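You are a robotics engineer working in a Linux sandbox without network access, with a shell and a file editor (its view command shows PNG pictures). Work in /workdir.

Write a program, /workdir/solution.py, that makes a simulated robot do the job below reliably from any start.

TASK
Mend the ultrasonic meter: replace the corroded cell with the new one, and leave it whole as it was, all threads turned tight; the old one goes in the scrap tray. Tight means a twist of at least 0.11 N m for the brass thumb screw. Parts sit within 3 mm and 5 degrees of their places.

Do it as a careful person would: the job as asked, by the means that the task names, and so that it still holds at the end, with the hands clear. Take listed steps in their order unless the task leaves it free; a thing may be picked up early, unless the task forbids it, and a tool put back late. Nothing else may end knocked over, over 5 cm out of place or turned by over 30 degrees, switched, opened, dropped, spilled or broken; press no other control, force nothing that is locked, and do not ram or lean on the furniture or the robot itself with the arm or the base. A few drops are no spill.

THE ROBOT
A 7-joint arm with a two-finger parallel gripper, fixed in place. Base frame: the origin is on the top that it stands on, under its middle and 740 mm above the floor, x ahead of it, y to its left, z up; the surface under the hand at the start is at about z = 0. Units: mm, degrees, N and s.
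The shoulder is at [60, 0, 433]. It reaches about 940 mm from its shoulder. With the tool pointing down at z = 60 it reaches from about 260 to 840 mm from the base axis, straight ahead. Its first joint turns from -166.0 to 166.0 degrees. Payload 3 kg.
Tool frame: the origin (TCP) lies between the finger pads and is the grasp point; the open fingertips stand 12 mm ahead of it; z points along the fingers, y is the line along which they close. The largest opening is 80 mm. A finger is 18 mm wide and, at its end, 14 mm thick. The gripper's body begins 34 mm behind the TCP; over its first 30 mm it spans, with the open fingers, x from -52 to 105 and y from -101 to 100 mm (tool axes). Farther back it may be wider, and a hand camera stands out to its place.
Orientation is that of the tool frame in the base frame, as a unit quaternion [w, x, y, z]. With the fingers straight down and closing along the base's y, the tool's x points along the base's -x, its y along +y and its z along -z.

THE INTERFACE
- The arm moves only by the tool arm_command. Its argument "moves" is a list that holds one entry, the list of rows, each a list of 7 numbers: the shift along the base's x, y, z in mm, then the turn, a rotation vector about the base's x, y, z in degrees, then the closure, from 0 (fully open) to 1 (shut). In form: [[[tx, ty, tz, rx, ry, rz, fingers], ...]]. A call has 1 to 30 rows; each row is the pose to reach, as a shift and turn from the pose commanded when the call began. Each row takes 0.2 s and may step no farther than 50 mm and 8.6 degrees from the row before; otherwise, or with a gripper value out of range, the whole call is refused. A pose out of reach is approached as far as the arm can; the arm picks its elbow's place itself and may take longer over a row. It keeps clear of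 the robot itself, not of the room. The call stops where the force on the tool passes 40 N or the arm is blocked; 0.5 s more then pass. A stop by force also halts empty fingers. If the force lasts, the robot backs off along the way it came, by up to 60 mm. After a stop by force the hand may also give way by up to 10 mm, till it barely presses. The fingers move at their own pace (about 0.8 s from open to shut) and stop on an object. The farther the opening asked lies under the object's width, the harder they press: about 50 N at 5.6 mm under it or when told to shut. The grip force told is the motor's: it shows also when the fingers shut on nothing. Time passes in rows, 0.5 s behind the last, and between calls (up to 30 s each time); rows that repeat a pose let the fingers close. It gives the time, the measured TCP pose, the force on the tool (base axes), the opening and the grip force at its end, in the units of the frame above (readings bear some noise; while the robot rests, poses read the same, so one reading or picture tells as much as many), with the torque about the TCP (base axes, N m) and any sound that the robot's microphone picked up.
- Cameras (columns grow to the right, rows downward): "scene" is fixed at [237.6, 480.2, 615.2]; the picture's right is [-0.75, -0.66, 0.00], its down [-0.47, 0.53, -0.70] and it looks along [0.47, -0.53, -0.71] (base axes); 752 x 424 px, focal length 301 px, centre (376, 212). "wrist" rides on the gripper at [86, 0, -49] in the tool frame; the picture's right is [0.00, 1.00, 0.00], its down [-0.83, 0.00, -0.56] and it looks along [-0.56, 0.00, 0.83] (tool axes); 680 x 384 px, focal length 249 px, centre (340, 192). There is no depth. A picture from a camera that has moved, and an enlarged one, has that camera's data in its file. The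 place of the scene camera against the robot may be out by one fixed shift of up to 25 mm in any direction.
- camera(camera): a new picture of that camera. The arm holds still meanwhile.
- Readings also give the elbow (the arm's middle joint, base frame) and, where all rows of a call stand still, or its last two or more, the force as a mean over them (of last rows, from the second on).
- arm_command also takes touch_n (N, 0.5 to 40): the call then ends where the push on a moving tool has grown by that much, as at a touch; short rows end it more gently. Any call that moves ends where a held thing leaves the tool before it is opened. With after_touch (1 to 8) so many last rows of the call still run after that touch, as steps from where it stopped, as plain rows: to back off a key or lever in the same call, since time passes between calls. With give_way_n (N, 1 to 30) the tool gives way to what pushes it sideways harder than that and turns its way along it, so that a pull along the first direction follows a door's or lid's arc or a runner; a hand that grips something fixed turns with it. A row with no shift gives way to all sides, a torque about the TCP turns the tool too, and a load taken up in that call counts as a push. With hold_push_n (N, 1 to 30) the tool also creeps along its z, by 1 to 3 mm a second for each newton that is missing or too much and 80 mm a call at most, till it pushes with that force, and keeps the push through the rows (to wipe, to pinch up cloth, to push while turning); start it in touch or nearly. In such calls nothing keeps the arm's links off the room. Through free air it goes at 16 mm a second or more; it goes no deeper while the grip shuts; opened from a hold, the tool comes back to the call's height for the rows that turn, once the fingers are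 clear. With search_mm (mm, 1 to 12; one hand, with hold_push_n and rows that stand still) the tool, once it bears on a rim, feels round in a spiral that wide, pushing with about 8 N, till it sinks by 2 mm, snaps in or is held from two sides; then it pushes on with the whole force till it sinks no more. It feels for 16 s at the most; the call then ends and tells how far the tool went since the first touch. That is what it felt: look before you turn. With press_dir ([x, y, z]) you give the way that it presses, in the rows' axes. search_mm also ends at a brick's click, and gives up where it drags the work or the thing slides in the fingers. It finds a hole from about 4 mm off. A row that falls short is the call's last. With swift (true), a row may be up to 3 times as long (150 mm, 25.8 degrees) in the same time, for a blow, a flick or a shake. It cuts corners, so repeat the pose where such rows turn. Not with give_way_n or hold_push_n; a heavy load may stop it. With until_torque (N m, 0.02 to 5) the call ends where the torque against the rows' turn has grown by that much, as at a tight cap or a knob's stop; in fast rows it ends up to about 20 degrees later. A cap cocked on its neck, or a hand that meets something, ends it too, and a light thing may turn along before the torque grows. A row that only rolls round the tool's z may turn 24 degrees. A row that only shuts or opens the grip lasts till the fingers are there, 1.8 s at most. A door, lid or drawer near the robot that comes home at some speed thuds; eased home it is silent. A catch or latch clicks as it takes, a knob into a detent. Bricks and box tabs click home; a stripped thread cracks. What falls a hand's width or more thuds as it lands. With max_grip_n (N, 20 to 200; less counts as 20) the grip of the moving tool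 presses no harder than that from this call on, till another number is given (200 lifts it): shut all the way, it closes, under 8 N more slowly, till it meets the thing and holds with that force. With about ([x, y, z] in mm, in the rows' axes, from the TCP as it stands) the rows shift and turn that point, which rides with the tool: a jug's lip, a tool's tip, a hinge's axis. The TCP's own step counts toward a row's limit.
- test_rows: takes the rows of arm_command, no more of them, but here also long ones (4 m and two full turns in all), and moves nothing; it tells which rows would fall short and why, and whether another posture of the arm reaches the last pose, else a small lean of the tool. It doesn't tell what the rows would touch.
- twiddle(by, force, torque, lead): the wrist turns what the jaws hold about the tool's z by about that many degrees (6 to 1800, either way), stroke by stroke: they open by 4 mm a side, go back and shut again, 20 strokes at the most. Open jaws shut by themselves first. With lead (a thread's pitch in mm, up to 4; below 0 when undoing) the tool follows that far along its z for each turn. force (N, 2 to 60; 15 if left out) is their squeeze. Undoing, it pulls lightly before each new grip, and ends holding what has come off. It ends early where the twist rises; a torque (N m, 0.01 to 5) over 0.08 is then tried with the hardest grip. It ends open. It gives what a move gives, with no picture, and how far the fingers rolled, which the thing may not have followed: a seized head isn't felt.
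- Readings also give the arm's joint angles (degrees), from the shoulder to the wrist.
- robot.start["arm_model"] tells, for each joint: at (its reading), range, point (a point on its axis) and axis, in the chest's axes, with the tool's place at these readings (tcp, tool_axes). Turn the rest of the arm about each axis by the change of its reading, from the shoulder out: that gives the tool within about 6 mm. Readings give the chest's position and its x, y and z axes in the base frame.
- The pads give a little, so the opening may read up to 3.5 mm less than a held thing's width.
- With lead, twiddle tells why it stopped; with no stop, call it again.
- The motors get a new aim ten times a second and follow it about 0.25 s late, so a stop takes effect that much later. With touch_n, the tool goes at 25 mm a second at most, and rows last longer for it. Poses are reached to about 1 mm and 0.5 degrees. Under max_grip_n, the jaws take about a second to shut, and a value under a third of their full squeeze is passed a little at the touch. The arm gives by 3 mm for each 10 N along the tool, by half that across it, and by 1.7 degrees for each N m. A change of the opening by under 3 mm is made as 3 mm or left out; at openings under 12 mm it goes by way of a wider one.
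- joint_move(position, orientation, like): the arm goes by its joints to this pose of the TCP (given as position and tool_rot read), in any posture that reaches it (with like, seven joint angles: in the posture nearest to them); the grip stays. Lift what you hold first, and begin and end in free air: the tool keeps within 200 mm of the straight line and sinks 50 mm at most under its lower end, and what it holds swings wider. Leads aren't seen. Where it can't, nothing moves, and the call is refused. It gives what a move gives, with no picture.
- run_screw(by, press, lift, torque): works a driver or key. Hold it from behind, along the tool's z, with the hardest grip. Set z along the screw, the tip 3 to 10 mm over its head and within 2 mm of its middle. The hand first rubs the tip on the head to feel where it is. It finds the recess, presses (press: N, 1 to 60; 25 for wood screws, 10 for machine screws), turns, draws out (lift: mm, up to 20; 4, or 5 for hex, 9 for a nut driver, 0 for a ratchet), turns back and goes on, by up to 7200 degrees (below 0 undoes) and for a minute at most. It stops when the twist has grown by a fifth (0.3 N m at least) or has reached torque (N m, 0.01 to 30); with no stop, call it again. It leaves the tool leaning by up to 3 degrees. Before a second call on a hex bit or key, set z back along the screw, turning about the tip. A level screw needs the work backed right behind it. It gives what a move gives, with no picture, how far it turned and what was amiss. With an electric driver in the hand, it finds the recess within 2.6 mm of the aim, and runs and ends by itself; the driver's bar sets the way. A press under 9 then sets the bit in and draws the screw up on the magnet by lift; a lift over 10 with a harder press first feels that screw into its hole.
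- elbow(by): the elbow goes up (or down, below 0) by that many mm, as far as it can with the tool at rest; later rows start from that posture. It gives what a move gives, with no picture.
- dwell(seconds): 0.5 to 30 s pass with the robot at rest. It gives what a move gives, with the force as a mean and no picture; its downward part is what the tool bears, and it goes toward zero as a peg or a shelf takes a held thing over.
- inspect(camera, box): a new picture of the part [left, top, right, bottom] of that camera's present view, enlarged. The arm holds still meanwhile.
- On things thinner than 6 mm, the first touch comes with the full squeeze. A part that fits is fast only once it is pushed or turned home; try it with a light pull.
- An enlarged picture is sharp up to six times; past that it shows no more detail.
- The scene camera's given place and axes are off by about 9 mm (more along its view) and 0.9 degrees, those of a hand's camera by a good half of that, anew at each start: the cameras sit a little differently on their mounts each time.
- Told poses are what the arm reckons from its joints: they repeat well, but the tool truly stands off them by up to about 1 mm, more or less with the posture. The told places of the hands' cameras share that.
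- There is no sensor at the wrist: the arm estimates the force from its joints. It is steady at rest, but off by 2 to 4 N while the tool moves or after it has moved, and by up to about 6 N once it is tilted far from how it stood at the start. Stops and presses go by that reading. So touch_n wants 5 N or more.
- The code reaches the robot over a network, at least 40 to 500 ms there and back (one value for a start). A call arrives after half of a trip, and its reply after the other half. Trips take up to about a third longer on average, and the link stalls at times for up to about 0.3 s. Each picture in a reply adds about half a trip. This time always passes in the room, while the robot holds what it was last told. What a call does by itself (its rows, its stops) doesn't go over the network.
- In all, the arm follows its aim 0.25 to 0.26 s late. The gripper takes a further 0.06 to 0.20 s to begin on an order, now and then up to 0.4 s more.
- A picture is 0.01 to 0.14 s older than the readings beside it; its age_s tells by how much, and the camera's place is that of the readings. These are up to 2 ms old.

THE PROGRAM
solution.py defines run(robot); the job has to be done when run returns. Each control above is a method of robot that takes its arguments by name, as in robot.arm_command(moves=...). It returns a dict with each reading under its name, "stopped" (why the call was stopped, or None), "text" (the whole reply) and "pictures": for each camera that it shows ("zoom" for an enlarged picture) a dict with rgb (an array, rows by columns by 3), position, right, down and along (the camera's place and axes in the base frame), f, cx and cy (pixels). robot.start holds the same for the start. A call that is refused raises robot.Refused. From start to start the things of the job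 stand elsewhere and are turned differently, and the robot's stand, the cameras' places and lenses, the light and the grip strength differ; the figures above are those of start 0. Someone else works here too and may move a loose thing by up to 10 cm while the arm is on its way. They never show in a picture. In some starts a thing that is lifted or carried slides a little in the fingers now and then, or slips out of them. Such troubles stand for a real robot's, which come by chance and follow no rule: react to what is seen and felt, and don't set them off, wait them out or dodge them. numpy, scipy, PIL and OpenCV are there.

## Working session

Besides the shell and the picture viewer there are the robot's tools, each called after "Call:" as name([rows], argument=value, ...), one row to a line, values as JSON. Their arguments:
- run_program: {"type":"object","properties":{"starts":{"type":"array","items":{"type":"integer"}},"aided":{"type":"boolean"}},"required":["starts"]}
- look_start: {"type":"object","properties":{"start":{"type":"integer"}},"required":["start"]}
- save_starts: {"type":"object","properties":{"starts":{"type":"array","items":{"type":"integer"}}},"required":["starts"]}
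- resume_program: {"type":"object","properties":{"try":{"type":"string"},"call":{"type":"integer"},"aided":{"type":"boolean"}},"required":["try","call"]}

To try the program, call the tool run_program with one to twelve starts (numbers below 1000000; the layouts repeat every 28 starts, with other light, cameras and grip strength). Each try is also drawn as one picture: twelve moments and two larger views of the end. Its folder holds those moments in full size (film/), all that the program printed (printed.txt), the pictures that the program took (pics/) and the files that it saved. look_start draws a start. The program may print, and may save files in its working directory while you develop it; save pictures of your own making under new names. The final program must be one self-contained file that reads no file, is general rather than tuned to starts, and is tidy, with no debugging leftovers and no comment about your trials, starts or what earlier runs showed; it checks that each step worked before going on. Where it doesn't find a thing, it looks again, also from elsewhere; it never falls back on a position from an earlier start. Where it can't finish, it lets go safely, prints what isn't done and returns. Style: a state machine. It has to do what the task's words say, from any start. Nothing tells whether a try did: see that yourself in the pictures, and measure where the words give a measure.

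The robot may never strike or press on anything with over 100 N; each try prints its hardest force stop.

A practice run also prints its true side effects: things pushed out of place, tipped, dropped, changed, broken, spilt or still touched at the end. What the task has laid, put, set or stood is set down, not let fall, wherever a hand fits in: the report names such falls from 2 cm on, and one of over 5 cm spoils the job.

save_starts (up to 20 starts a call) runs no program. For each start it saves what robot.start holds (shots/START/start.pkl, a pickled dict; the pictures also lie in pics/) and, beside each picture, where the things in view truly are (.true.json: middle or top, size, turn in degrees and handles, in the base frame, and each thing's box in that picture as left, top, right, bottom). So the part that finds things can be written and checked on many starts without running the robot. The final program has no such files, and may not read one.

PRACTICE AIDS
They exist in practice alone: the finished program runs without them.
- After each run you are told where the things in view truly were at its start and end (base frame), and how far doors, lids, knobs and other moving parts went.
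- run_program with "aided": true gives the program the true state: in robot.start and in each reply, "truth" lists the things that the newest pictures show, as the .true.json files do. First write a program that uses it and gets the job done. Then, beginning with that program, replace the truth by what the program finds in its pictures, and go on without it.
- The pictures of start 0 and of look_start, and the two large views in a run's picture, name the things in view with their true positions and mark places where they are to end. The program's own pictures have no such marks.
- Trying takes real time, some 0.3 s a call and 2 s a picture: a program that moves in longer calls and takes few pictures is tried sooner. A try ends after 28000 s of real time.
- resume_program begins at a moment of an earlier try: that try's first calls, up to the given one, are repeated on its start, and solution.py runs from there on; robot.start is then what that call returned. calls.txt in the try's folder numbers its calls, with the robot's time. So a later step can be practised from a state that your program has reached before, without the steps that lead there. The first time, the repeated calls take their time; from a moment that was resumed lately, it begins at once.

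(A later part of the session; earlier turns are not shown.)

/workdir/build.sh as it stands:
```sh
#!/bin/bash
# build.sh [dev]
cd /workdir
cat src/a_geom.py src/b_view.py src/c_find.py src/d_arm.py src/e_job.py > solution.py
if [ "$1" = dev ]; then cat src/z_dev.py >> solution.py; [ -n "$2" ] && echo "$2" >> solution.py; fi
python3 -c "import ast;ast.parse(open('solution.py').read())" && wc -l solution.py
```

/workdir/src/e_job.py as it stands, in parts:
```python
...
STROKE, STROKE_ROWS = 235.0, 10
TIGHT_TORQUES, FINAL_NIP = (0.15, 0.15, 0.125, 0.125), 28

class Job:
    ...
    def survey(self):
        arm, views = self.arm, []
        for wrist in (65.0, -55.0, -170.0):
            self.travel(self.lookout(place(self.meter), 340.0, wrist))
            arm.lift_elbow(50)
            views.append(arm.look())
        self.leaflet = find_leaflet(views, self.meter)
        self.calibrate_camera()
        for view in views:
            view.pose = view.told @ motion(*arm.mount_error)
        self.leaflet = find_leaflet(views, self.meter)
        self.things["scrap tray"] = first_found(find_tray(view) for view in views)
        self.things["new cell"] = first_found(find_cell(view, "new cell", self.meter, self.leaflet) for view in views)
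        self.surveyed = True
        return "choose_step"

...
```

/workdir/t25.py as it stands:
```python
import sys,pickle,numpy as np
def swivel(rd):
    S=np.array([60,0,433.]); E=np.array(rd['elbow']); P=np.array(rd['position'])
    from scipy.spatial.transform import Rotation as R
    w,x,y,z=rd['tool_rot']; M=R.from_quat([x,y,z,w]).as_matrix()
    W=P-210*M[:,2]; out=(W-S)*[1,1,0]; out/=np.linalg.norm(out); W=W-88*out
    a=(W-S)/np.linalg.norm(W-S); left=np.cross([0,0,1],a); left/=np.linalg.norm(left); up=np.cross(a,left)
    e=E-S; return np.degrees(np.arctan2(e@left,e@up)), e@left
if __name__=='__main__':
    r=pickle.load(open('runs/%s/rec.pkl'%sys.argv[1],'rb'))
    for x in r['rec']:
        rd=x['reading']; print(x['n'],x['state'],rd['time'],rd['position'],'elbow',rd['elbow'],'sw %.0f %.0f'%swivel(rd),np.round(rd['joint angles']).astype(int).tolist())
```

```bash
cd /workdir && grep -h "twiddle t" runs/06[78]_start*/log.txt runs/048_start*/log.txt | grep -o "J7 -\?[0-9]*" | awk '{print $2}' | sort -n | tr '\n' ' '; echo; grep -n "WRIST_ANGLES" src/*.py | head -3; cat src/z_dev.py | sed -n 1,104p; python3 t25.py runs/068_start1015 | head -60
```

```text
-126 -113 -83 -63 -59 -58 -57 -55 -53 -52 -52 -49 -49 -49 -45 -43 -43 -42 -41 -40 -40 -40 -39 -38 -37 -37 -37 -36 -36 -36 -36 -35 -33 -32 -32 -29 -28 -28 -27 -22 -19 -18 -17 -16 -16 -15 -14 -14 -11 -10 -9 -8 -7 -6 -5 -5 -5 -4 1 1 1 2 2 8 8 9 24 31 35 38 40 49 
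src/a_geom.py:59:WRIST_ANGLES = (-223.0, 130.0)
src/d_arm.py:57:            and WRIST_ANGLES[0] <= wrist_angle(tool) <= WRIST_ANGLES[1])


# ================================================================ DEV ONLY
import pickle as _pk, time as _time, traceback as _tb
_REC, _LOG, _EVENTS = [], [], []
_TRUTH, _LEAN, _ELB = {}, [], []
def _log(*a): _LOG.append(' '.join(str(x) for x in a))
def _fmt(v):
    if isinstance(v, np.ndarray) and v.shape == (4, 4):
        return '(%.1f %.1f %.1f y%.1f p%.1f r%.1f)' % (*v[:3, 3], yaw_of(v), np.degrees(np.arcsin(np.clip(v[2, 0], -1, 1))), np.degrees(np.arcsin(np.clip(v[2, 1], -1, 1))))
    if isinstance(v, np.ndarray): return str(np.round(v, 2).tolist())
    if isinstance(v, float): return '%.2f' % v
    return str(v)
def _truth(names):
    return ' | '.join('%s %s y%s t%s' % (t['name'][-9:], t.get('centre', t.get('top')), t['yaw'], t.get('tilt')) for t in _TRUTH.values() if any(n in t['name'] for n in names))
def _now(): return _JOBS[0].arm.reading['time'] if _JOBS else 0
def _watch(owner, name, names, show=lambda r, a: _fmt(r)):
    get, put = (globals().get, globals().__setitem__) if owner is None else (lambda n: getattr(owner, n), lambda n, f: setattr(owner, n, f))
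    f = get(name)
    def g(*a, **k):
        r = f(*a, **k); n = names(a) if callable(names) else names
        _log('%6.1f %s' % (_now(), name), show(r, a), ('  TRUE ' + _truth(n)) if _TRUTH and n else '')
        if name in ('fit_held_cell', 'fit_cover'):
            if r is None: _EVENTS.append('unseen')
            elif distance(r, a[1]) > 3 and _JOBS[0].arm.load: _EVENTS.append('slid%.0f' % distance(r, a[1]))
        return r
    put(name, g)
_cellname = lambda n: ['new cell' if n == 'new cell' else 'corroded']
_watch(None, 'find_cell', lambda a: _cellname(a[1])); _watch(None, 'find_tray', ['tray']); _watch(None, 'find_cover', ['cover']); _watch(None, 'find_leaflet', ['leaf'])
_watch(None, 'fit_cover', ['cover'], lambda r, a: _fmt(r) + ' guess ' + _fmt(a[1])); _watch(None, 'fit_held_cell', ['new cell'], lambda r, a: _fmt(r) + ' guess ' + _fmt(a[1]))
_watch(None, 'calibrate', ['cover'], lambda r, a: '%d %s %s' % (len(a[0]), _fmt(r[0]), _fmt(r[1])))
_watch(Arm, 'twiddle', ['screw'], lambda r, a: r.split('chest axes')[1].split('\n', 1)[1:])
_watch(Job, 'screw_is_held', []); _watch(Job, 'leave_screw', ['screw'], lambda r, a: a[1:])
_watch(Job, 'plan_cell_grasp', lambda a: _cellname(a[1]), lambda r, a: _fmt(a[0].things[a[1]]) + (' none' if r is None else ' cost %.1f op %d w %d tool %s' % (r.cost, r.opening, r.width, _fmt(a[0].things[a[1]] @ r.tool))))
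class _Spy:
    def __init__(s, r): s.r = r; s.start = r.start; s.Refused = r.Refused; s.n = 0; s.last = r.start; s.state = ''
    def __getattr__(s, name):
        f = getattr(s.r, name)
        def call(**k):
            load = _JOBS[0].arm.load if _JOBS else None
            if name == 'arm_command' and load and _FAULTS.get(load.name):
                rows = k['moves'][0]; left = _FAULTS[load.name]
                if left[0] < len(rows) - 1:
                    n = left.pop(0); _EVENTS.append('[drop %s]' % load.name); o = 1 - (load.width + 6) / 80
                    k = dict(moves=[[r if i < n else r[:6] + [o] for i, r in enumerate(rows[:n + 3])]], **({'touch_n': k['touch_n']} if 'touch_n' in k else {}))
                    d = f(**k); s.n += 1; _log('     DROP', load.name, d['position'])
                    k = dict(moves=[[[0, 0, 0, 0, 0, 0, o]] * 2]); d = f(**k); s.n += 1; d['stopped'] = 'dev drop'; d['gripper_force'] = 0; s.last = d
                    return d
                left[0] -= len(rows) - 1
            d = f(**k); s.n += 1
            ts = d.get('truth') or []
            if any('screw' in t['name'] for t in ts):
                for key in [key for key in _TRUTH if 'screw' in key]: del _TRUTH[key]
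            for i, t in enumerate(ts): _TRUTH[t['name'] + (str(i) if 'screw' in t['name'] else '')] = t
            if 'position' in d:
                s.last = d; e = np.array(d['elbow'][:2]) - SHOULDER; u = unit(np.array(d['position'][:2]) - SHOULDER); _LEAN.append(u[0] * e[1] - u[1] * e[0]); _ELB.append(d['elbow'])
                if name == 'elbow': _EVENTS.append('[elbow %.0f>%.0f]' % tuple(_LEAN[-2:]))
                if 'blocked' in (d.get('stopped') or '') or 'its limit' in (d.get('stopped') or ''): _EVENTS.append('{#%d %s}' % (s.n, d['stopped'][18:130]))
            if name in ('camera', 'inspect'):
                p = list(d['pictures'].values())[0]
                _REC.append(dict(n=s.n, state=s.state, kind=name, cam=k['camera'], pic={a: b for a, b in p.items() if a != 'rgb'}, truth=d.get('truth'),
                                 reading={a: b for a, b in s.last.items() if a not in ('pictures', 'truth', 'text', 'arm_model')}))
            elif 'position' in d:
                if d.get('stopped') or d.get('sound') or _VERBOSE:
                    _log('     #%d %s t%.1f p%s F%s w%s g%s J7 %.0f %s %s' % (s.n, name, d['time'], d['position'], d['wrist_force'], d['grip_width'], d['gripper_force'], d['joint angles'][6], (d['stopped'] or '')[:70], d.get('sound') or ''))
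            return d
        return call
_VERBOSE = False
_JOBS, _FAULTS, _PRESET = [], {}, None
_SHORT = {'locate_meter': 'L', 'settle_elbow': 'E', 'survey': 'S', 'undo_screw': 'u', 'fetch_cover': 'fC', 'park_cover': 'pC', 'pull_old_cell': 'pull', 'bin_old_cell': 'bin', 'check_tray': 'ct',
          'fetch_cell': 'fc', 'insert_cell': 'ins', 'check_cell': 'cc', 'seat_cover': 'sC', 'start_screw': 's', 'tighten_screw': 't', 'withdraw': 'W', 'back_off': 'BACK'}
_run = run
def run(robot):
    spy = _Spy(robot)
    jobs = _JOBS
    if _PRESET:
        spy.start = dict(robot.start, pictures=spy.camera(camera='wrist')['pictures'])
        init = Job.__init__
        def preset(self, r):
            init(self, r); P = {k: np.array(v) for k, v in _PRESET.items()}
            self.set_meter(P['meter']); self.leaflet = P['leaflet']; self.arm.mount_error = P['mount']; self.arm.cast = P['cast']
            self.things.update({'scrap tray': P['tray'], 'new cell': P['cell']}); self.screws = {1: 'loose', -1: 'loose'}; self.surveyed = True
            self.arm.closure = 1 - self.arm.width / 80
        Job.__init__ = preset; Job.locate_meter = lambda self: 'choose_step'
    for name, f in list(vars(Job).items()):
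        if callable(f) and f.__code__.co_argcount == 1 and not name.startswith('_') and name in _STATES:
            def wrap_(f, name):
                def g(self):
                    if not jobs: jobs.append(self)
                    spy.state = name; _EVENTS.append(_SHORT.get(name, name))
                    _log('%6.1f == %s (call %d)' % (self.arm.reading['time'], name, spy.n))
                    try: return f(self)
                    except Exception as e:
                        _EVENTS.append('!%s(%s)' % (type(e).__name__, str(e.args[0] if e.args else '')[:60]))
                        _log('       !! %s %s at %s' % (type(e).__name__, e.args[:1], [x.name + ':' + str(x.lineno) for x in _tb.extract_tb(e.__traceback__)][1:])); raise
                return g
            setattr(Job, name, wrap_(f, name))
    try: _run(spy)
    finally:
        j = jobs[0]
        _log('END', _fmt(j.meter), _truth(['cover', 'screw', 'cell', 'tray']))
        open('log.txt', 'w').write('\n'.join(_LOG) + '\n'); print(' '.join(_EVENTS), '| lean %.0f..%.0f mast %.0f' % (min(_LEAN[18:] or [0]), max(_LEAN[18:] or [0]), min(np.hypot(e[0] + 166, e[1] - 181) for e in _ELB[18:] or _ELB)))
        _pk.dump(dict(rec=_REC, mount=j.arm.mount_error, cast=j.arm.cast, meter=j.meter, leaflet=j.leaflet, things=j.things, truth=_TRUTH), open('rec.pkl', 'wb'))
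_STATES = [s for s in STATES if s != "choose_step"]Traceback (most recent call last):
  File "/workdir/t25.py", line 10, in <module>
    r=pickle.load(open('runs/%s/rec.pkl'%sys.argv[1],'rb'))
                  ~~~~^^^^^^^^^^^^^^^^^^^^^^^^^^^^^^^^^^^^
FileNotFoundError: [Errno 2] No such file or directory: 'runs/runs/068_start1015/rec.pkl'
```

```bash
cd /workdir && python3 t25.py 068_start1015 | head -70; python3 t25.py 067_start1015 | head -30
```

```text
19 locate_meter 38.5 [86.5, 582.7, 380.2] elbow [144.8, 130.0, 720.1] sw -19 -79 [28, 19, 64, 114, -20, 59, 13]
21 locate_meter 41.7 [98.9, 587.2, 380.4] elbow [123.9, 132.1, 724.8] sw -13 -55 [38, 15, 51, 114, -14, 58, 74]
23 survey 43.6 [100.3, 595.1, 340.3] elbow [140.8, 151.0, 710.8] sw -17 -70 [41, 20, 48, 114, -18, 54, 78]
26 survey 49.9 [100.9, 595.8, 340.9] elbow [119.0, 153.1, 716.0] sw -11 -48 [51, 17, 37, 114, -13, 53, -46]
28 survey 54.2 [101.4, 595.2, 339.6] elbow [154.9, 152.2, 706.0] sw -20 -84 [36, 23, 54, 113, -22, 55, -155]
30 survey 58.7 [75.9, 510.9, 184.2] elbow [175.1, 176.0, 682.9] sw -22 -110 [41, 28, 44, 133, -38, 32, -144]
32 survey 61.9 [157.4, 584.6, 174.5] elbow [174.0, 213.0, 653.0] sw -18 -78 [53, 34, 27, 116, -27, 35, -92]
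34 survey 64.7 [75.6, 511.1, 174.8] elbow [114.1, 187.9, 694.9] sw -10 -48 [65, 23, 21, 134, -18, 25, -37]
36 survey 67.9 [156.7, 585.6, 189.8] elbow [113.0, 217.9, 669.9] sw -4 -17 [74, 29, 6, 118, -5, 34, 14]
38 survey 70.7 [75.5, 511.9, 179.5] elbow [62.9, 187.9, 700.0] sw 1 3 [90, 20, -1, 135, 1, 25, 69]
98 fetch_cover 241.7 [104.5, 588.5, 145.6] elbow [213.9, 224.2, 614.0] sw -32 -136 [44, 45, 41, 114, -47, 40, -110]
104 park_cover 250.4 [104.5, 588.0, 127.7] elbow [213.2, 232.2, 604.0] sw -33 -136 [46, 46, 39, 113, -49, 38, -108]
107 park_cover 255.9 [145.0, 548.6, 128.4] elbow [230.1, 205.0, 622.1] sw -31 -137 [39, 43, 39, 120, -50, 35, -111]
110 park_cover 259.0 [144.5, 548.1, 116.4] elbow [231.0, 210.1, 616.0] sw -31 -137 [40, 44, 38, 120, -51, 33, -109]
115 park_cover 266.4 [144.8, 548.8, 150.4] elbow [227.0, 194.1, 636.1] sw -30 -136 [37, 40, 42, 122, -48, 36, -112]
122 bin_old_cell 279.7 [304.8, 633.8, 199.9] elbow [261.8, 202.0, 591.1] sw -34 -115 [34, 50, 42, 94, -40, 52, -135]
128 check_tray 290.3 [345.4, 670.4, 120.3] elbow [264.1, 243.0, 510.0] sw -37 -93 [41, 64, 36, 76, -42, 53, -138]
130 fetch_cell 293.9 [110.3, 459.4, 160.8] elbow [207.0, 153.1, 682.1] sw -25 -130 [30, 29, 47, 140, -50, 28, -123]
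133 fetch_cell 305.9 [99.5, 455.1, 76.5] elbow [263.0, 188.9, 606.1] sw -37 -180 [32, 46, 39, 134, -82, 22, -162]
137 fetch_cover 318.0 [145.6, 548.9, 233.1] elbow [215.1, 154.0, 675.9] sw -28 -129 [27, 32, 55, 124, -39, 43, -144]
140 fetch_cover 327.7 [148.5, 556.8, 151.5] elbow [130.1, 229.0, 655.1] sw -8 -34 [69, 33, 12, 117, -12, 39, 45]
147 park_cover 342.0 [147.0, 744.1, 55.2] elbow [121.0, 318.9, 462.9] sw -12 -24 [77, 70, 10, 63, -13, 47, 44]
150 park_cover 345.1 [146.2, 744.3, 46.5] elbow [115.2, 322.0, 450.1] sw -12 -21 [78, 72, 9, 60, -14, 50, 45]
153 park_cover 349.4 [146.4, 744.3, 34.1] elbow [112.9, 322.1, 438.1] sw -11 -19 [78, 75, 9, 58, -14, 50, 45]
158 park_cover 355.4 [146.1, 744.7, 67.4] elbow [115.0, 320.1, 468.0] sw -11 -21 [78, 69, 9, 62, -14, 50, 45]
160 fetch_cell 359.0 [110.7, 457.3, 159.1] elbow [108.1, 173.0, 706.0] sw -6 -29 [69, 19, 13, 144, -14, 18, 49]
164 fetch_cell 375.7 [101.3, 451.4, 69.0] elbow [264.9, 192.0, 600.1] sw -38 -186 [32, 48, 41, 133, -77, 30, -167]
174 fetch_cell 399.4 [-8.0, 418.7, 159.2] elbow [193.0, 167.9, 679.9] sw -30 -158 [33, 31, 56, 146, -60, 30, -128]
177 fetch_cell 403.5 [-6.9, 417.7, 67.4] elbow [184.0, 234.8, 623.2] sw -31 -159 [52, 42, 33, 138, -75, 22, -72]
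183 insert_cell 414.9 [71.7, 621.6, 133.9] elbow [192.2, 260.0, 580.0] sw -36 -135 [52, 52, 42, 102, -50, 52, -105]
185 insert_cell 416.9 [103.9, 590.9, 135.5] elbow [208.1, 239.3, 600.1] sw -34 -138 [47, 48, 42, 109, -50, 49, -106]
187 insert_cell 418.5 [104.3, 589.7, 122.1] elbow [208.9, 243.1, 592.1] sw -34 -138 [48, 49, 40, 109, -52, 48, -106]
198 check_cell 434.2 [105.3, 588.3, 154.1] elbow [223.0, 219.1, 613.0] sw -35 -146 [41, 46, 45, 114, -49, 42, -108]
200 fetch_cover 436.7 [143.5, 714.8, 149.4] elbow [203.2, 278.1, 527.8] sw -41 -110 [53, 62, 41, 80, -45, 55, -118]
203 fetch_cover 445.2 [148.3, 746.0, 68.1] elbow [124.1, 317.9, 468.1] sw -13 -25 [76, 70, 12, 63, -13, 50, 43]
214 fetch_cover 461.9 [143.9, 715.3, 263.4] elbow [128.0, 261.9, 615.1] sw -13 -37 [70, 42, 17, 84, -13, 56, 45]
216 fetch_cover 464.6 [145.4, 745.4, 67.8] elbow [125.1, 318.1, 471.1] sw -14 -29 [75, 69, 12, 64, -16, 48, 46]
223 seat_cover 477.6 [104.6, 588.2, 138.3] elbow [125.0, 243.1, 641.1] sw -11 -46 [70, 36, 14, 116, -16, 29, 52]
226 seat_cover 480.7 [104.2, 588.9, 128.5] elbow [124.0, 248.0, 636.1] sw -10 -45 [71, 37, 14, 116, -17, 28, 52]
229 seat_cover 485.2 [104.6, 589.5, 110.9] elbow [122.0, 257.1, 625.0] sw -10 -43 [73, 40, 12, 115, -19, 26, 54]
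234 seat_cover 492.4 [104.3, 589.6, 145.4] elbow [121.9, 240.0, 645.0] sw -10 -44 [71, 35, 14, 117, -17, 30, 52]
19 locate_meter 36.6 [86.7, 584.0, 380.0] elbow [148.1, 132.0, 718.9] sw -19 -82 [28, 20, 64, 114, -20, 60, 14]
21 locate_meter 39.9 [99.5, 587.2, 380.9] elbow [125.0, 132.0, 724.0] sw -13 -56 [38, 15, 51, 113, -14, 58, 74]
25 survey 49.9 [101.3, 595.8, 340.4] elbow [85.0, 153.9, 720.1] sw -3 -14 [74, 14, 12, 114, -4, 51, 67]
27 survey 54.2 [101.5, 595.5, 340.2] elbow [99.9, 154.2, 718.0] sw -7 -29 [64, 15, 24, 114, -8, 52, -50]
29 survey 58.6 [101.2, 595.1, 340.2] elbow [120.1, 153.0, 714.9] sw -12 -50 [51, 17, 38, 114, -13, 53, -161]
31 survey 63.3 [75.2, 511.2, 185.1] elbow [134.0, 180.0, 695.0] sw -14 -69 [55, 23, 30, 134, -25, 28, -152]
33 survey 66.5 [157.7, 586.0, 175.2] elbow [138.1, 220.9, 659.9] sw -9 -41 [66, 32, 15, 117, -14, 33, -100]
35 survey 69.3 [75.4, 511.5, 174.5] elbow [79.0, 190.9, 697.9] sw -3 -13 [82, 21, 6, 134, -5, 24, -47]
37 survey 72.8 [157.1, 585.2, 189.8] elbow [81.9, 222.9, 670.0] sw 3 15 [87, 29, -6, 118, 6, 34, 6]
39 survey 75.6 [75.5, 511.4, 179.6] elbow [31.0, 188.1, 698.9] sw 7 35 [106, 21, -16, 134, 13, 25, 61]
99 fetch_cover 247.0 [104.8, 588.7, 146.2] elbow [167.9, 232.9, 634.0] sw -21 -90 [56, 39, 28, 115, -32, 34, -118]
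105 park_cover 255.4 [104.7, 588.3, 127.8] elbow [170.0, 241.0, 623.9] sw -21 -92 [57, 41, 27, 115, -34, 32, -116]
108 park_cover 261.0 [145.0, 548.4, 128.7] elbow [186.9, 218.1, 641.2] sw -20 -92 [51, 37, 27, 122, -35, 29, -120]
111 park_cover 264.1 [145.3, 548.6, 117.0] elbow [189.0, 224.0, 633.0] sw -21 -93 [52, 39, 26, 121, -36, 28, -119]
116 park_cover 271.1 [144.9, 548.6, 150.7] elbow [179.9, 207.0, 655.1] sw -19 -87 [50, 34, 29, 123, -32, 30, -122]
123 bin_old_cell 285.6 [304.6, 634.0, 199.9] elbow [226.9, 217.0, 611.0] sw -23 -78 [44, 44, 29, 96, -27, 48, -142]
129 check_tray 298.2 [353.2, 664.6, 124.7] elbow [190.0, 284.1, 529.0] sw -7 -19 [64, 58, 6, 73, -17, 54, -57]
131 fetch_cell 301.6 [109.5, 459.3, 180.9] elbow [114.1, 155.1, 714.9] sw -7 -37 [60, 16, 21, 144, -16, 22, -57]
134 fetch_cell 310.6 [110.7, 457.2, 179.6] elbow [115.0, 155.1, 715.1] sw -7 -37 [60, 16, 21, 144, -16, 21, -57]
145 fetch_cell 340.6 [5.2, 404.7, 160.6] elbow [122.0, 157.1, 712.0] sw -15 -82 [50, 18, 39, 151, -39, 18, -141]
148 fetch_cell 344.8 [6.7, 404.4, 68.1] elbow [97.0, 237.8, 653.1] sw -15 -79 [76, 33, 16, 140, -48, 21, -88]
154 insert_cell 356.5 [72.5, 621.1, 134.3] elbow [135.0, 265.0, 608.2] sw -20 -77 [67, 44, 24, 104, -32, 44, -114]
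156 insert_cell 358.5 [104.4, 590.2, 134.7] elbow [150.1, 248.1, 625.9] sw -19 -79 [63, 40, 24, 111, -32, 41, -116]
158 insert_cell 360.1 [104.2, 590.1, 120.2] elbow [148.1, 255.1, 618.0] sw -18 -77 [64, 42, 22, 110, -32, 39, -116]
169 check_cell 375.8 [105.0, 588.4, 154.3] elbow [162.0, 230.2, 641.0] sw -19 -84 [58, 37, 27, 116, -30, 34, -119]
171 fetch_cover 378.1 [145.9, 548.3, 233.6] elbow [149.9, 166.1, 699.9] sw -13 -63 [48, 22, 33, 126, -20, 37, -126]
174 fetch_cover 386.3 [145.5, 548.1, 154.2] elbow [86.1, 221.9, 671.0] sw 2 7 [84, 28, -3, 126, 2, 23, 35]
180 seat_cover 395.0 [146.4, 549.0, 127.6] elbow [87.0, 238.1, 655.0] sw 2 10 [84, 33, -3, 124, 4, 23, 33]
183 seat_cover 400.5 [104.3, 589.5, 128.0] elbow [68.0, 254.1, 637.9] sw 2 10 [89, 36, -3, 116, 3, 28, 39]
186 seat_cover 405.1 [104.3, 589.4, 110.1] elbow [69.0, 262.0, 626.9] sw 2 10 [89, 39, -3, 115, 3, 26, 39]
```

```bash
cd /workdir && sed -i 's/arm.lift_elbow(50)/arm.lift_elbow(25)/' src/e_job.py && sed -i 's/(0.15, 0.15, 0.125, 0.125), 28/(0.15, 0.15, 0.125, 0.125), 44/' src/e_job.py && grep -n "lift_elbow\|FINAL_NIP" src/*.py && ./build.sh dev
```

```text
src/d_arm.py:205:    def lift_elbow(self, leeway):
src/e_job.py:64:TIGHT_TORQUES, FINAL_NIP = (0.15, 0.15, 0.125, 0.125), 44
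src/e_job.py:256:            arm.lift_elbow(25)
src/e_job.py:272:            arm.lift_elbow(25)
src/e_job.py:361:                arm.follow([arm.aim @ motion(rz=turn) for turn in range(4, FINAL_NIP + 1, 4)])
src/e_job.py:649:        self.arm.lift_elbow(120)
1820 solution.py
```

Call:
run_program(starts=[1015,34,35,1000,1002,1006,1019,1020,1025,1026,1027,1017], aided=true)

```text
start 1015: the program ran to its end; ended at 740 s after 300 calls; force stops 0; side effects: none; picture: runs/070_start1015/film.png
truly, at the start (base frame, mm): white battery cover middle [105.0, 588.0, 92.0], turned -135.0 degrees; new cell middle [111.0, 457.0, 9.0], turned -146.0 degrees; brass thumb screw middle [136.0, 620.0, 97.0], turned -135.0 degrees; brass thumb screw middle [74.0, 557.0, 97.0], turned -135.0 degrees; scrap tray top [354.0, 665.0, 4.0], turned 45.0 degrees
truly, at the end (base frame, mm): white battery cover middle [104.0, 589.0, 92.0], turned -135.0 degrees; brass thumb screw middle [136.0, 620.0, 97.0], turned 16.0 degrees; brass thumb screw middle [74.0, 557.0, 97.0], turned 13.0 degrees; corroded cell middle [347.0, 670.0, 13.0], turned -135.0 degrees; scrap tray top [354.0, 665.0, 4.0], turned 45.0 degrees; leaflet middle [231.0, 378.0, 133.0], turned -131.0 degrees; scrap tray middle [354.0, 665.0, 15.0], turned -135.0 degrees
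L S [elbow -135>-42] [elbow -63>-35] u u fC pC pull bin ct fc !Blocked(the fingers find no room at the new cell) BACK fC pC fc ins lay_cell_down fc fc ins cc fC sC s s t t W | lean -138..53 mast 189

start 34: the program ran to its end; ended at 601 s after 251 calls; force stops 0; side effects: none; picture: runs/070_start34/film.png
truly, at the start (base frame, mm): white battery cover middle [105.0, 588.0, 92.0], turned -135.0 degrees; new cell middle [3.0, 472.0, 13.0], turned 16.0 degrees; brass thumb screw middle [136.0, 619.0, 97.0], turned -135.0 degrees; brass thumb screw middle [74.0, 557.0, 97.0], turned -135.0 degrees; scrap tray top [354.0, 664.0, 4.0], turned 45.0 degrees
truly, at the end (base frame, mm): white battery cover middle [105.0, 589.0, 92.0], turned -135.0 degrees; brass thumb screw middle [136.0, 619.0, 97.0], turned 31.0 degrees; brass thumb screw middle [74.0, 557.0, 97.0], turned 14.0 degrees; corroded cell middle [351.0, 666.0, 13.0], turned -135.0 degrees; scrap tray top [354.0, 664.0, 4.0], turned 45.0 degrees; scrap tray middle [354.0, 664.0, 15.0], turned -135.0 degrees; leaflet middle [409.0, 417.0, 133.0], turned -131.0 degrees
L S [elbow -134>-38] [elbow -29>-29] u u fC pC pull bin ct fc ins cc fC sC s s t t W | lean -150..52 mast 205

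start 35: the program ran to its end; ended at 647 s after 278 calls; force stops 0; side effects: none; picture: runs/070_start35/film.png
truly, at the start (base frame, mm): white battery cover middle [105.0, 588.0, 92.0], turned -135.0 degrees; new cell middle [111.0, 457.0, 9.0], turned -146.0 degrees; brass thumb screw middle [137.0, 619.0, 97.0], turned -135.0 degrees; brass thumb screw middle [74.0, 557.0, 97.0], turned -135.0 degrees; scrap tray top [354.0, 664.0, 4.0], turned 45.0 degrees; leaflet middle [232.0, 378.0, 133.0], turned -131.0 degrees
truly, at the end (base frame, mm): white battery cover middle [105.0, 589.0, 92.0], turned -135.0 degrees; brass thumb screw middle [137.0, 619.0, 97.0], turned 17.0 degrees; brass thumb screw middle [74.0, 557.0, 97.0], turned 11.0 degrees; corroded cell middle [357.0, 664.0, 13.0], turned 137.0 degrees; scrap tray top [354.0, 664.0, 4.0], turned 45.0 degrees; leaflet middle [232.0, 378.0, 133.0], turned -131.0 degrees; scrap tray middle [354.0, 664.0, 15.0], turned -135.0 degrees
L S [elbow -84>-71] [elbow -132>-68] [elbow -65>-32] u u fC pC pull bin ct fc !Blocked(the fingers find no room at the new cell) BACK fC pC fc ins lay_cell_down fc ins cc fC sC s s t t W | lean -131..52 mast 194

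start 1000: the program ran to its end; ended at 701 s after 281 calls; force stops 0; side effects: none; picture: runs/070_start1000/film.png
truly, at the start (base frame, mm): white battery cover middle [540.0, 242.0, 92.0], turned 180.0 degrees; new cell middle [408.0, 41.0, 9.0], turned -4.0 degrees; brass thumb screw middle [584.0, 242.0, 97.0], turned -180.0 degrees; brass thumb screw middle [496.0, 242.0, 97.0], turned -180.0 degrees; scrap tray top [770.0, 120.0, 4.0], turned 0.0 degrees; leaflet middle [514.0, -116.0, 133.0], turned 177.0 degrees; scrap tray middle [770.0, 120.0, 15.0], turned 180.0 degrees
truly, at the end (base frame, mm): white battery cover middle [540.0, 185.0, 98.0], turned 180.0 degrees; new cell middle [511.0, 284.0, 9.0], turned -179.0 degrees; brass thumb screw middle [584.0, 184.0, 108.0], turned 12.0 degrees; brass thumb screw middle [496.0, 185.0, 108.0], turned 11.0 degrees; corroded cell middle [769.0, 119.0, 13.0], turned -180.0 degrees; scrap tray top [770.0, 120.0, 4.0], turned 0.0 degrees; scrap tray middle [770.0, 120.0, 15.0], turned -180.0 degrees; leaflet middle [514.0, -116.0, 133.0], turned 177.0 degrees
Stopped: the step fetch_cell failed again and again. Not done: the new cell is not in the meter; the cover is not on the meter; the thumb screws are not tight.
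L S [elbow 31>31] [elbow 77>54] u u fC pC pull bin ct fc ins lay_cell_down !Dropped(new cell) BACK fc !Stuck(the arm fell short) unwind_arm fc ins lay_cell_down fc ins !Dropped(new cell) BACK fc fc fc fc fc fc fc fc fc fc fc fc fc fc fc fc fc fc fc fc | lean -242..98 mast 285

start 1002: the program ran to its end; ended at 523 s after 231 calls; force stops 0; side effects: none; picture: runs/070_start1002/film.png
truly, at the start (base frame, mm): white battery cover middle [342.0, -540.0, 92.0], turned 90.0 degrees; new cell middle [347.0, -392.0, 13.0], turned -92.0 degrees; brass thumb screw middle [342.0, -584.0, 97.0], turned 90.0 degrees; brass thumb screw middle [342.0, -496.0, 97.0], turned 90.0 degrees; scrap tray top [220.0, -770.0, 4.0], turned -90.0 degrees; leaflet middle [18.0, -486.0, 133.0], turned 90.0 degrees
truly, at the end (base frame, mm): white battery cover middle [343.0, -540.0, 92.0], turned 90.0 degrees; brass thumb screw middle [342.0, -584.0, 97.0], turned -117.0 degrees; brass thumb screw middle [342.0, -496.0, 97.0], turned -119.0 degrees; corroded cell middle [225.0, -766.0, 13.0], turned 91.0 degrees; scrap tray top [220.0, -770.0, 4.0], turned -90.0 degrees; leaflet middle [18.0, -486.0, 133.0], turned 90.0 degrees; scrap tray middle [220.0, -770.0, 15.0], turned 90.0 degrees
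L S u u fC pC pull bin ct fc ins cc fC sC s s t t W | lean -55..82 mast 479

start 1006: the program ran to its end; ended at 538 s after 232 calls; force stops 0; side effects: none; picture: runs/070_start1006/film.png
truly, at the start (base frame, mm): white battery cover middle [588.0, -175.0, 92.0], turned 135.0 degrees; new cell middle [419.0, 32.0, 11.0], turned -103.0 degrees; brass thumb screw middle [619.0, -206.0, 97.0], turned 135.0 degrees; brass thumb screw middle [557.0, -144.0, 97.0], turned 135.0 degrees; scrap tray top [665.0, -424.0, 4.0], turned -45.0 degrees
truly, at the end (base frame, mm): white battery cover middle [588.0, -175.0, 92.0], turned 135.0 degrees; brass thumb screw middle [619.0, -206.0, 97.0], turned -75.0 degrees; brass thumb screw middle [557.0, -144.0, 97.0], turned -75.0 degrees; corroded cell middle [664.0, -422.0, 13.0], turned 136.0 degrees; scrap tray top [665.0, -424.0, 4.0], turned -45.0 degrees; leaflet middle [310.0, -308.0, 133.0], turned 138.0 degrees; scrap tray middle [665.0, -424.0, 15.0], turned 135.0 degrees
L S [elbow 60>28] [elbow 65>37] u u fC pC pull bin ct fc ins cc fC sC s s t t W | lean -80..74 mast 393

start 1019: the program ran to its end; ended at 528 s after 228 calls; force stops 0; side effects: none; picture: runs/070_start1019/film.png
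truly, at the start (base frame, mm): white battery cover middle [158.0, 490.0, 92.0], turned -90.0 degrees; new cell middle [184.0, 333.0, 12.0], turned -27.0 degrees; brass thumb screw middle [158.0, 534.0, 97.0], turned -90.0 degrees; brass thumb screw middle [158.0, 446.0, 97.0], turned -90.0 degrees; scrap tray top [280.0, 720.0, 4.0], turned 90.0 degrees; leaflet middle [476.0, 431.0, 133.0], turned -81.0 degrees
truly, at the end (base frame, mm): white battery cover middle [159.0, 490.0, 92.0], turned -90.0 degrees; brass thumb screw middle [158.0, 534.0, 97.0], turned 63.0 degrees; brass thumb screw middle [158.0, 446.0, 97.0], turned 63.0 degrees; corroded cell middle [272.0, 717.0, 13.0], turned -90.0 degrees; scrap tray top [280.0, 720.0, 4.0], turned 90.0 degrees; leaflet middle [476.0, 431.0, 133.0], turned -81.0 degrees; scrap tray middle [280.0, 720.0, 15.0], turned -90.0 degrees
L S u u fC pC pull bin ct fc ins cc fC sC s s t t W | lean -75..72 mast 199

start 1020: the program ran to its end; ended at 524 s after 232 calls; force stops 0; side effects: none; picture: runs/070_start1020/film.png
truly, at the start (base frame, mm): white battery cover middle [588.0, -105.0, 92.0], turned 135.0 degrees; new cell middle [507.0, 23.0, 11.0], turned 6.0 degrees; brass thumb screw middle [619.0, -136.0, 97.0], turned 135.0 degrees; brass thumb screw middle [557.0, -74.0, 97.0], turned 135.0 degrees; scrap tray top [665.0, -354.0, 4.0], turned -45.0 degrees
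truly, at the end (base frame, mm): white battery cover middle [588.0, -105.0, 92.0], turned 135.0 degrees; brass thumb screw middle [619.0, -136.0, 97.0], turned -73.0 degrees; brass thumb screw middle [557.0, -74.0, 97.0], turned -72.0 degrees; corroded cell middle [668.0, -349.0, 13.0], turned 135.0 degrees; scrap tray top [665.0, -354.0, 4.0], turned -45.0 degrees; scrap tray middle [665.0, -354.0, 15.0], turned 135.0 degrees; leaflet middle [441.0, -408.0, 133.0], turned 128.0 degrees
L S [elbow 51>51] [elbow 99>43] u u fC pC pull bin ct fc ins cc fC sC s s t t W | lean -75..68 mast 416

start 1025: the program ran to its end; ended at 528 s after 230 calls; force stops 0; side effects: none; picture: runs/070_start1025/film.png
truly, at the start (base frame, mm): white battery cover middle [320.0, 402.0, 92.0], turned 45.0 degrees; new cell middle [386.0, 543.0, 9.0], turned 104.0 degrees; brass thumb screw middle [288.0, 371.0, 97.0], turned 45.0 degrees; brass thumb screw middle [351.0, 433.0, 97.0], turned 45.0 degrees; scrap tray top [371.0, 316.0, 4.0], turned 54.0 degrees; leaflet middle [121.0, 619.0, 133.0], turned 42.0 degrees; scrap tray middle [371.0, 316.0, 15.0], turned -126.0 degrees
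truly, at the end (base frame, mm): white battery cover middle [320.0, 402.0, 92.0], turned 45.0 degrees; brass thumb screw middle [288.0, 371.0, 97.0], turned -162.0 degrees; brass thumb screw middle [351.0, 433.0, 97.0], turned -163.0 degrees; corroded cell middle [370.0, 317.0, 13.0], turned 98.0 degrees; scrap tray top [371.0, 316.0, 4.0], turned 54.0 degrees; scrap tray middle [371.0, 316.0, 15.0], turned -126.0 degrees; leaflet middle [121.0, 619.0, 133.0], turned 42.0 degrees
L S [elbow 66>40] u u fC pC pull bin ct fc ins cc fC sC s s t t W | lean -37..107 mast 237

start 1026: the program ran to its end; ended at 590 s after 231 calls; force stops 0; side effects: none; picture: runs/070_start1026/film.png
truly, at the start (base frame, mm): white battery cover middle [208.0, 440.0, 92.0], turned -90.0 degrees; new cell middle [340.0, 328.0, 9.0], turned -165.0 degrees; brass thumb screw middle [208.0, 484.0, 97.0], turned -90.0 degrees; brass thumb screw middle [208.0, 396.0, 97.0], turned -90.0 degrees; scrap tray top [330.0, 670.0, 4.0], turned 90.0 degrees
truly, at the end (base frame, mm): white battery cover middle [209.0, 441.0, 92.0], turned -90.0 degrees; brass thumb screw middle [208.0, 484.0, 97.0], turned 64.0 degrees; brass thumb screw middle [208.0, 396.0, 97.0], turned 60.0 degrees; corroded cell middle [327.0, 668.0, 13.0], turned -45.0 degrees; scrap tray top [330.0, 670.0, 4.0], turned 90.0 degrees; leaflet middle [495.0, 499.0, 133.0], turned -90.0 degrees; scrap tray middle [330.0, 670.0, 15.0], turned -90.0 degrees
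L S [elbow 82>62] [elbow 71>46] [elbow 78>59] u u fC pC pull bin ct fc ins cc fC sC s s t t W | lean -49..94 mast 200

start 1027: the program ran to its end; ended at 626 s after 230 calls; force stops 0; side effects: none; picture: runs/070_start1027/film.png
truly, at the start (base frame, mm): white battery cover middle [540.0, 342.0, 92.0], turned 180.0 degrees; new cell middle [467.0, 517.0, 9.0], turned -103.0 degrees; brass thumb screw middle [584.0, 342.0, 97.0], turned -180.0 degrees; brass thumb screw middle [496.0, 342.0, 97.0], turned -180.0 degrees; scrap tray top [770.0, 220.0, 4.0], turned 0.0 degrees; leaflet middle [433.0, 50.0, 133.0], turned 166.0 degrees
truly, at the end (base frame, mm): white battery cover middle [540.0, 342.0, 92.0], turned 180.0 degrees; brass thumb screw middle [584.0, 342.0, 97.0], turned -29.0 degrees; brass thumb screw middle [496.0, 342.0, 97.0], turned -32.0 degrees; corroded cell middle [768.0, 221.0, 13.0], turned -180.0 degrees; scrap tray top [770.0, 220.0, 4.0], turned 0.0 degrees; leaflet middle [433.0, 50.0, 133.0], turned 166.0 degrees; scrap tray middle [770.0, 220.0, 15.0], turned 180.0 degrees
L S [elbow 64>34] u u fC pC pull bin ct fc ins cc fC sC s s t t W | lean -87..70 mast 370

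start 1017: the program ran to its end; ended at 532 s after 230 calls; force stops 0; side effects: none; picture: runs/070_start1017/film.png
truly, at the start (base frame, mm): white battery cover middle [490.0, 292.0, 92.0], turned 180.0 degrees; new cell middle [310.0, 410.0, 9.0], turned -10.0 degrees; brass thumb screw middle [534.0, 292.0, 97.0], turned -180.0 degrees; brass thumb screw middle [446.0, 292.0, 97.0], turned -180.0 degrees; scrap tray top [720.0, 170.0, 4.0], turned 0.0 degrees; leaflet middle [448.0, -46.0, 133.0], turned -177.0 degrees; scrap tray middle [720.0, 170.0, 15.0], turned 180.0 degrees
truly, at the end (base frame, mm): white battery cover middle [490.0, 292.0, 92.0], turned 180.0 degrees; brass thumb screw middle [534.0, 292.0, 97.0], turned -27.0 degrees; brass thumb screw middle [446.0, 292.0, 97.0], turned -32.0 degrees; corroded cell middle [722.0, 170.0, 13.0], turned -180.0 degrees; scrap tray top [720.0, 170.0, 4.0], turned 0.0 degrees; scrap tray middle [720.0, 170.0, 15.0], turned 180.0 degrees; leaflet middle [448.0, -46.0, 133.0], turned -177.0 degrees
L S u u fC pC pull bin ct fc ins cc fC sC s s t t W | lean -75..67 mast 316
```

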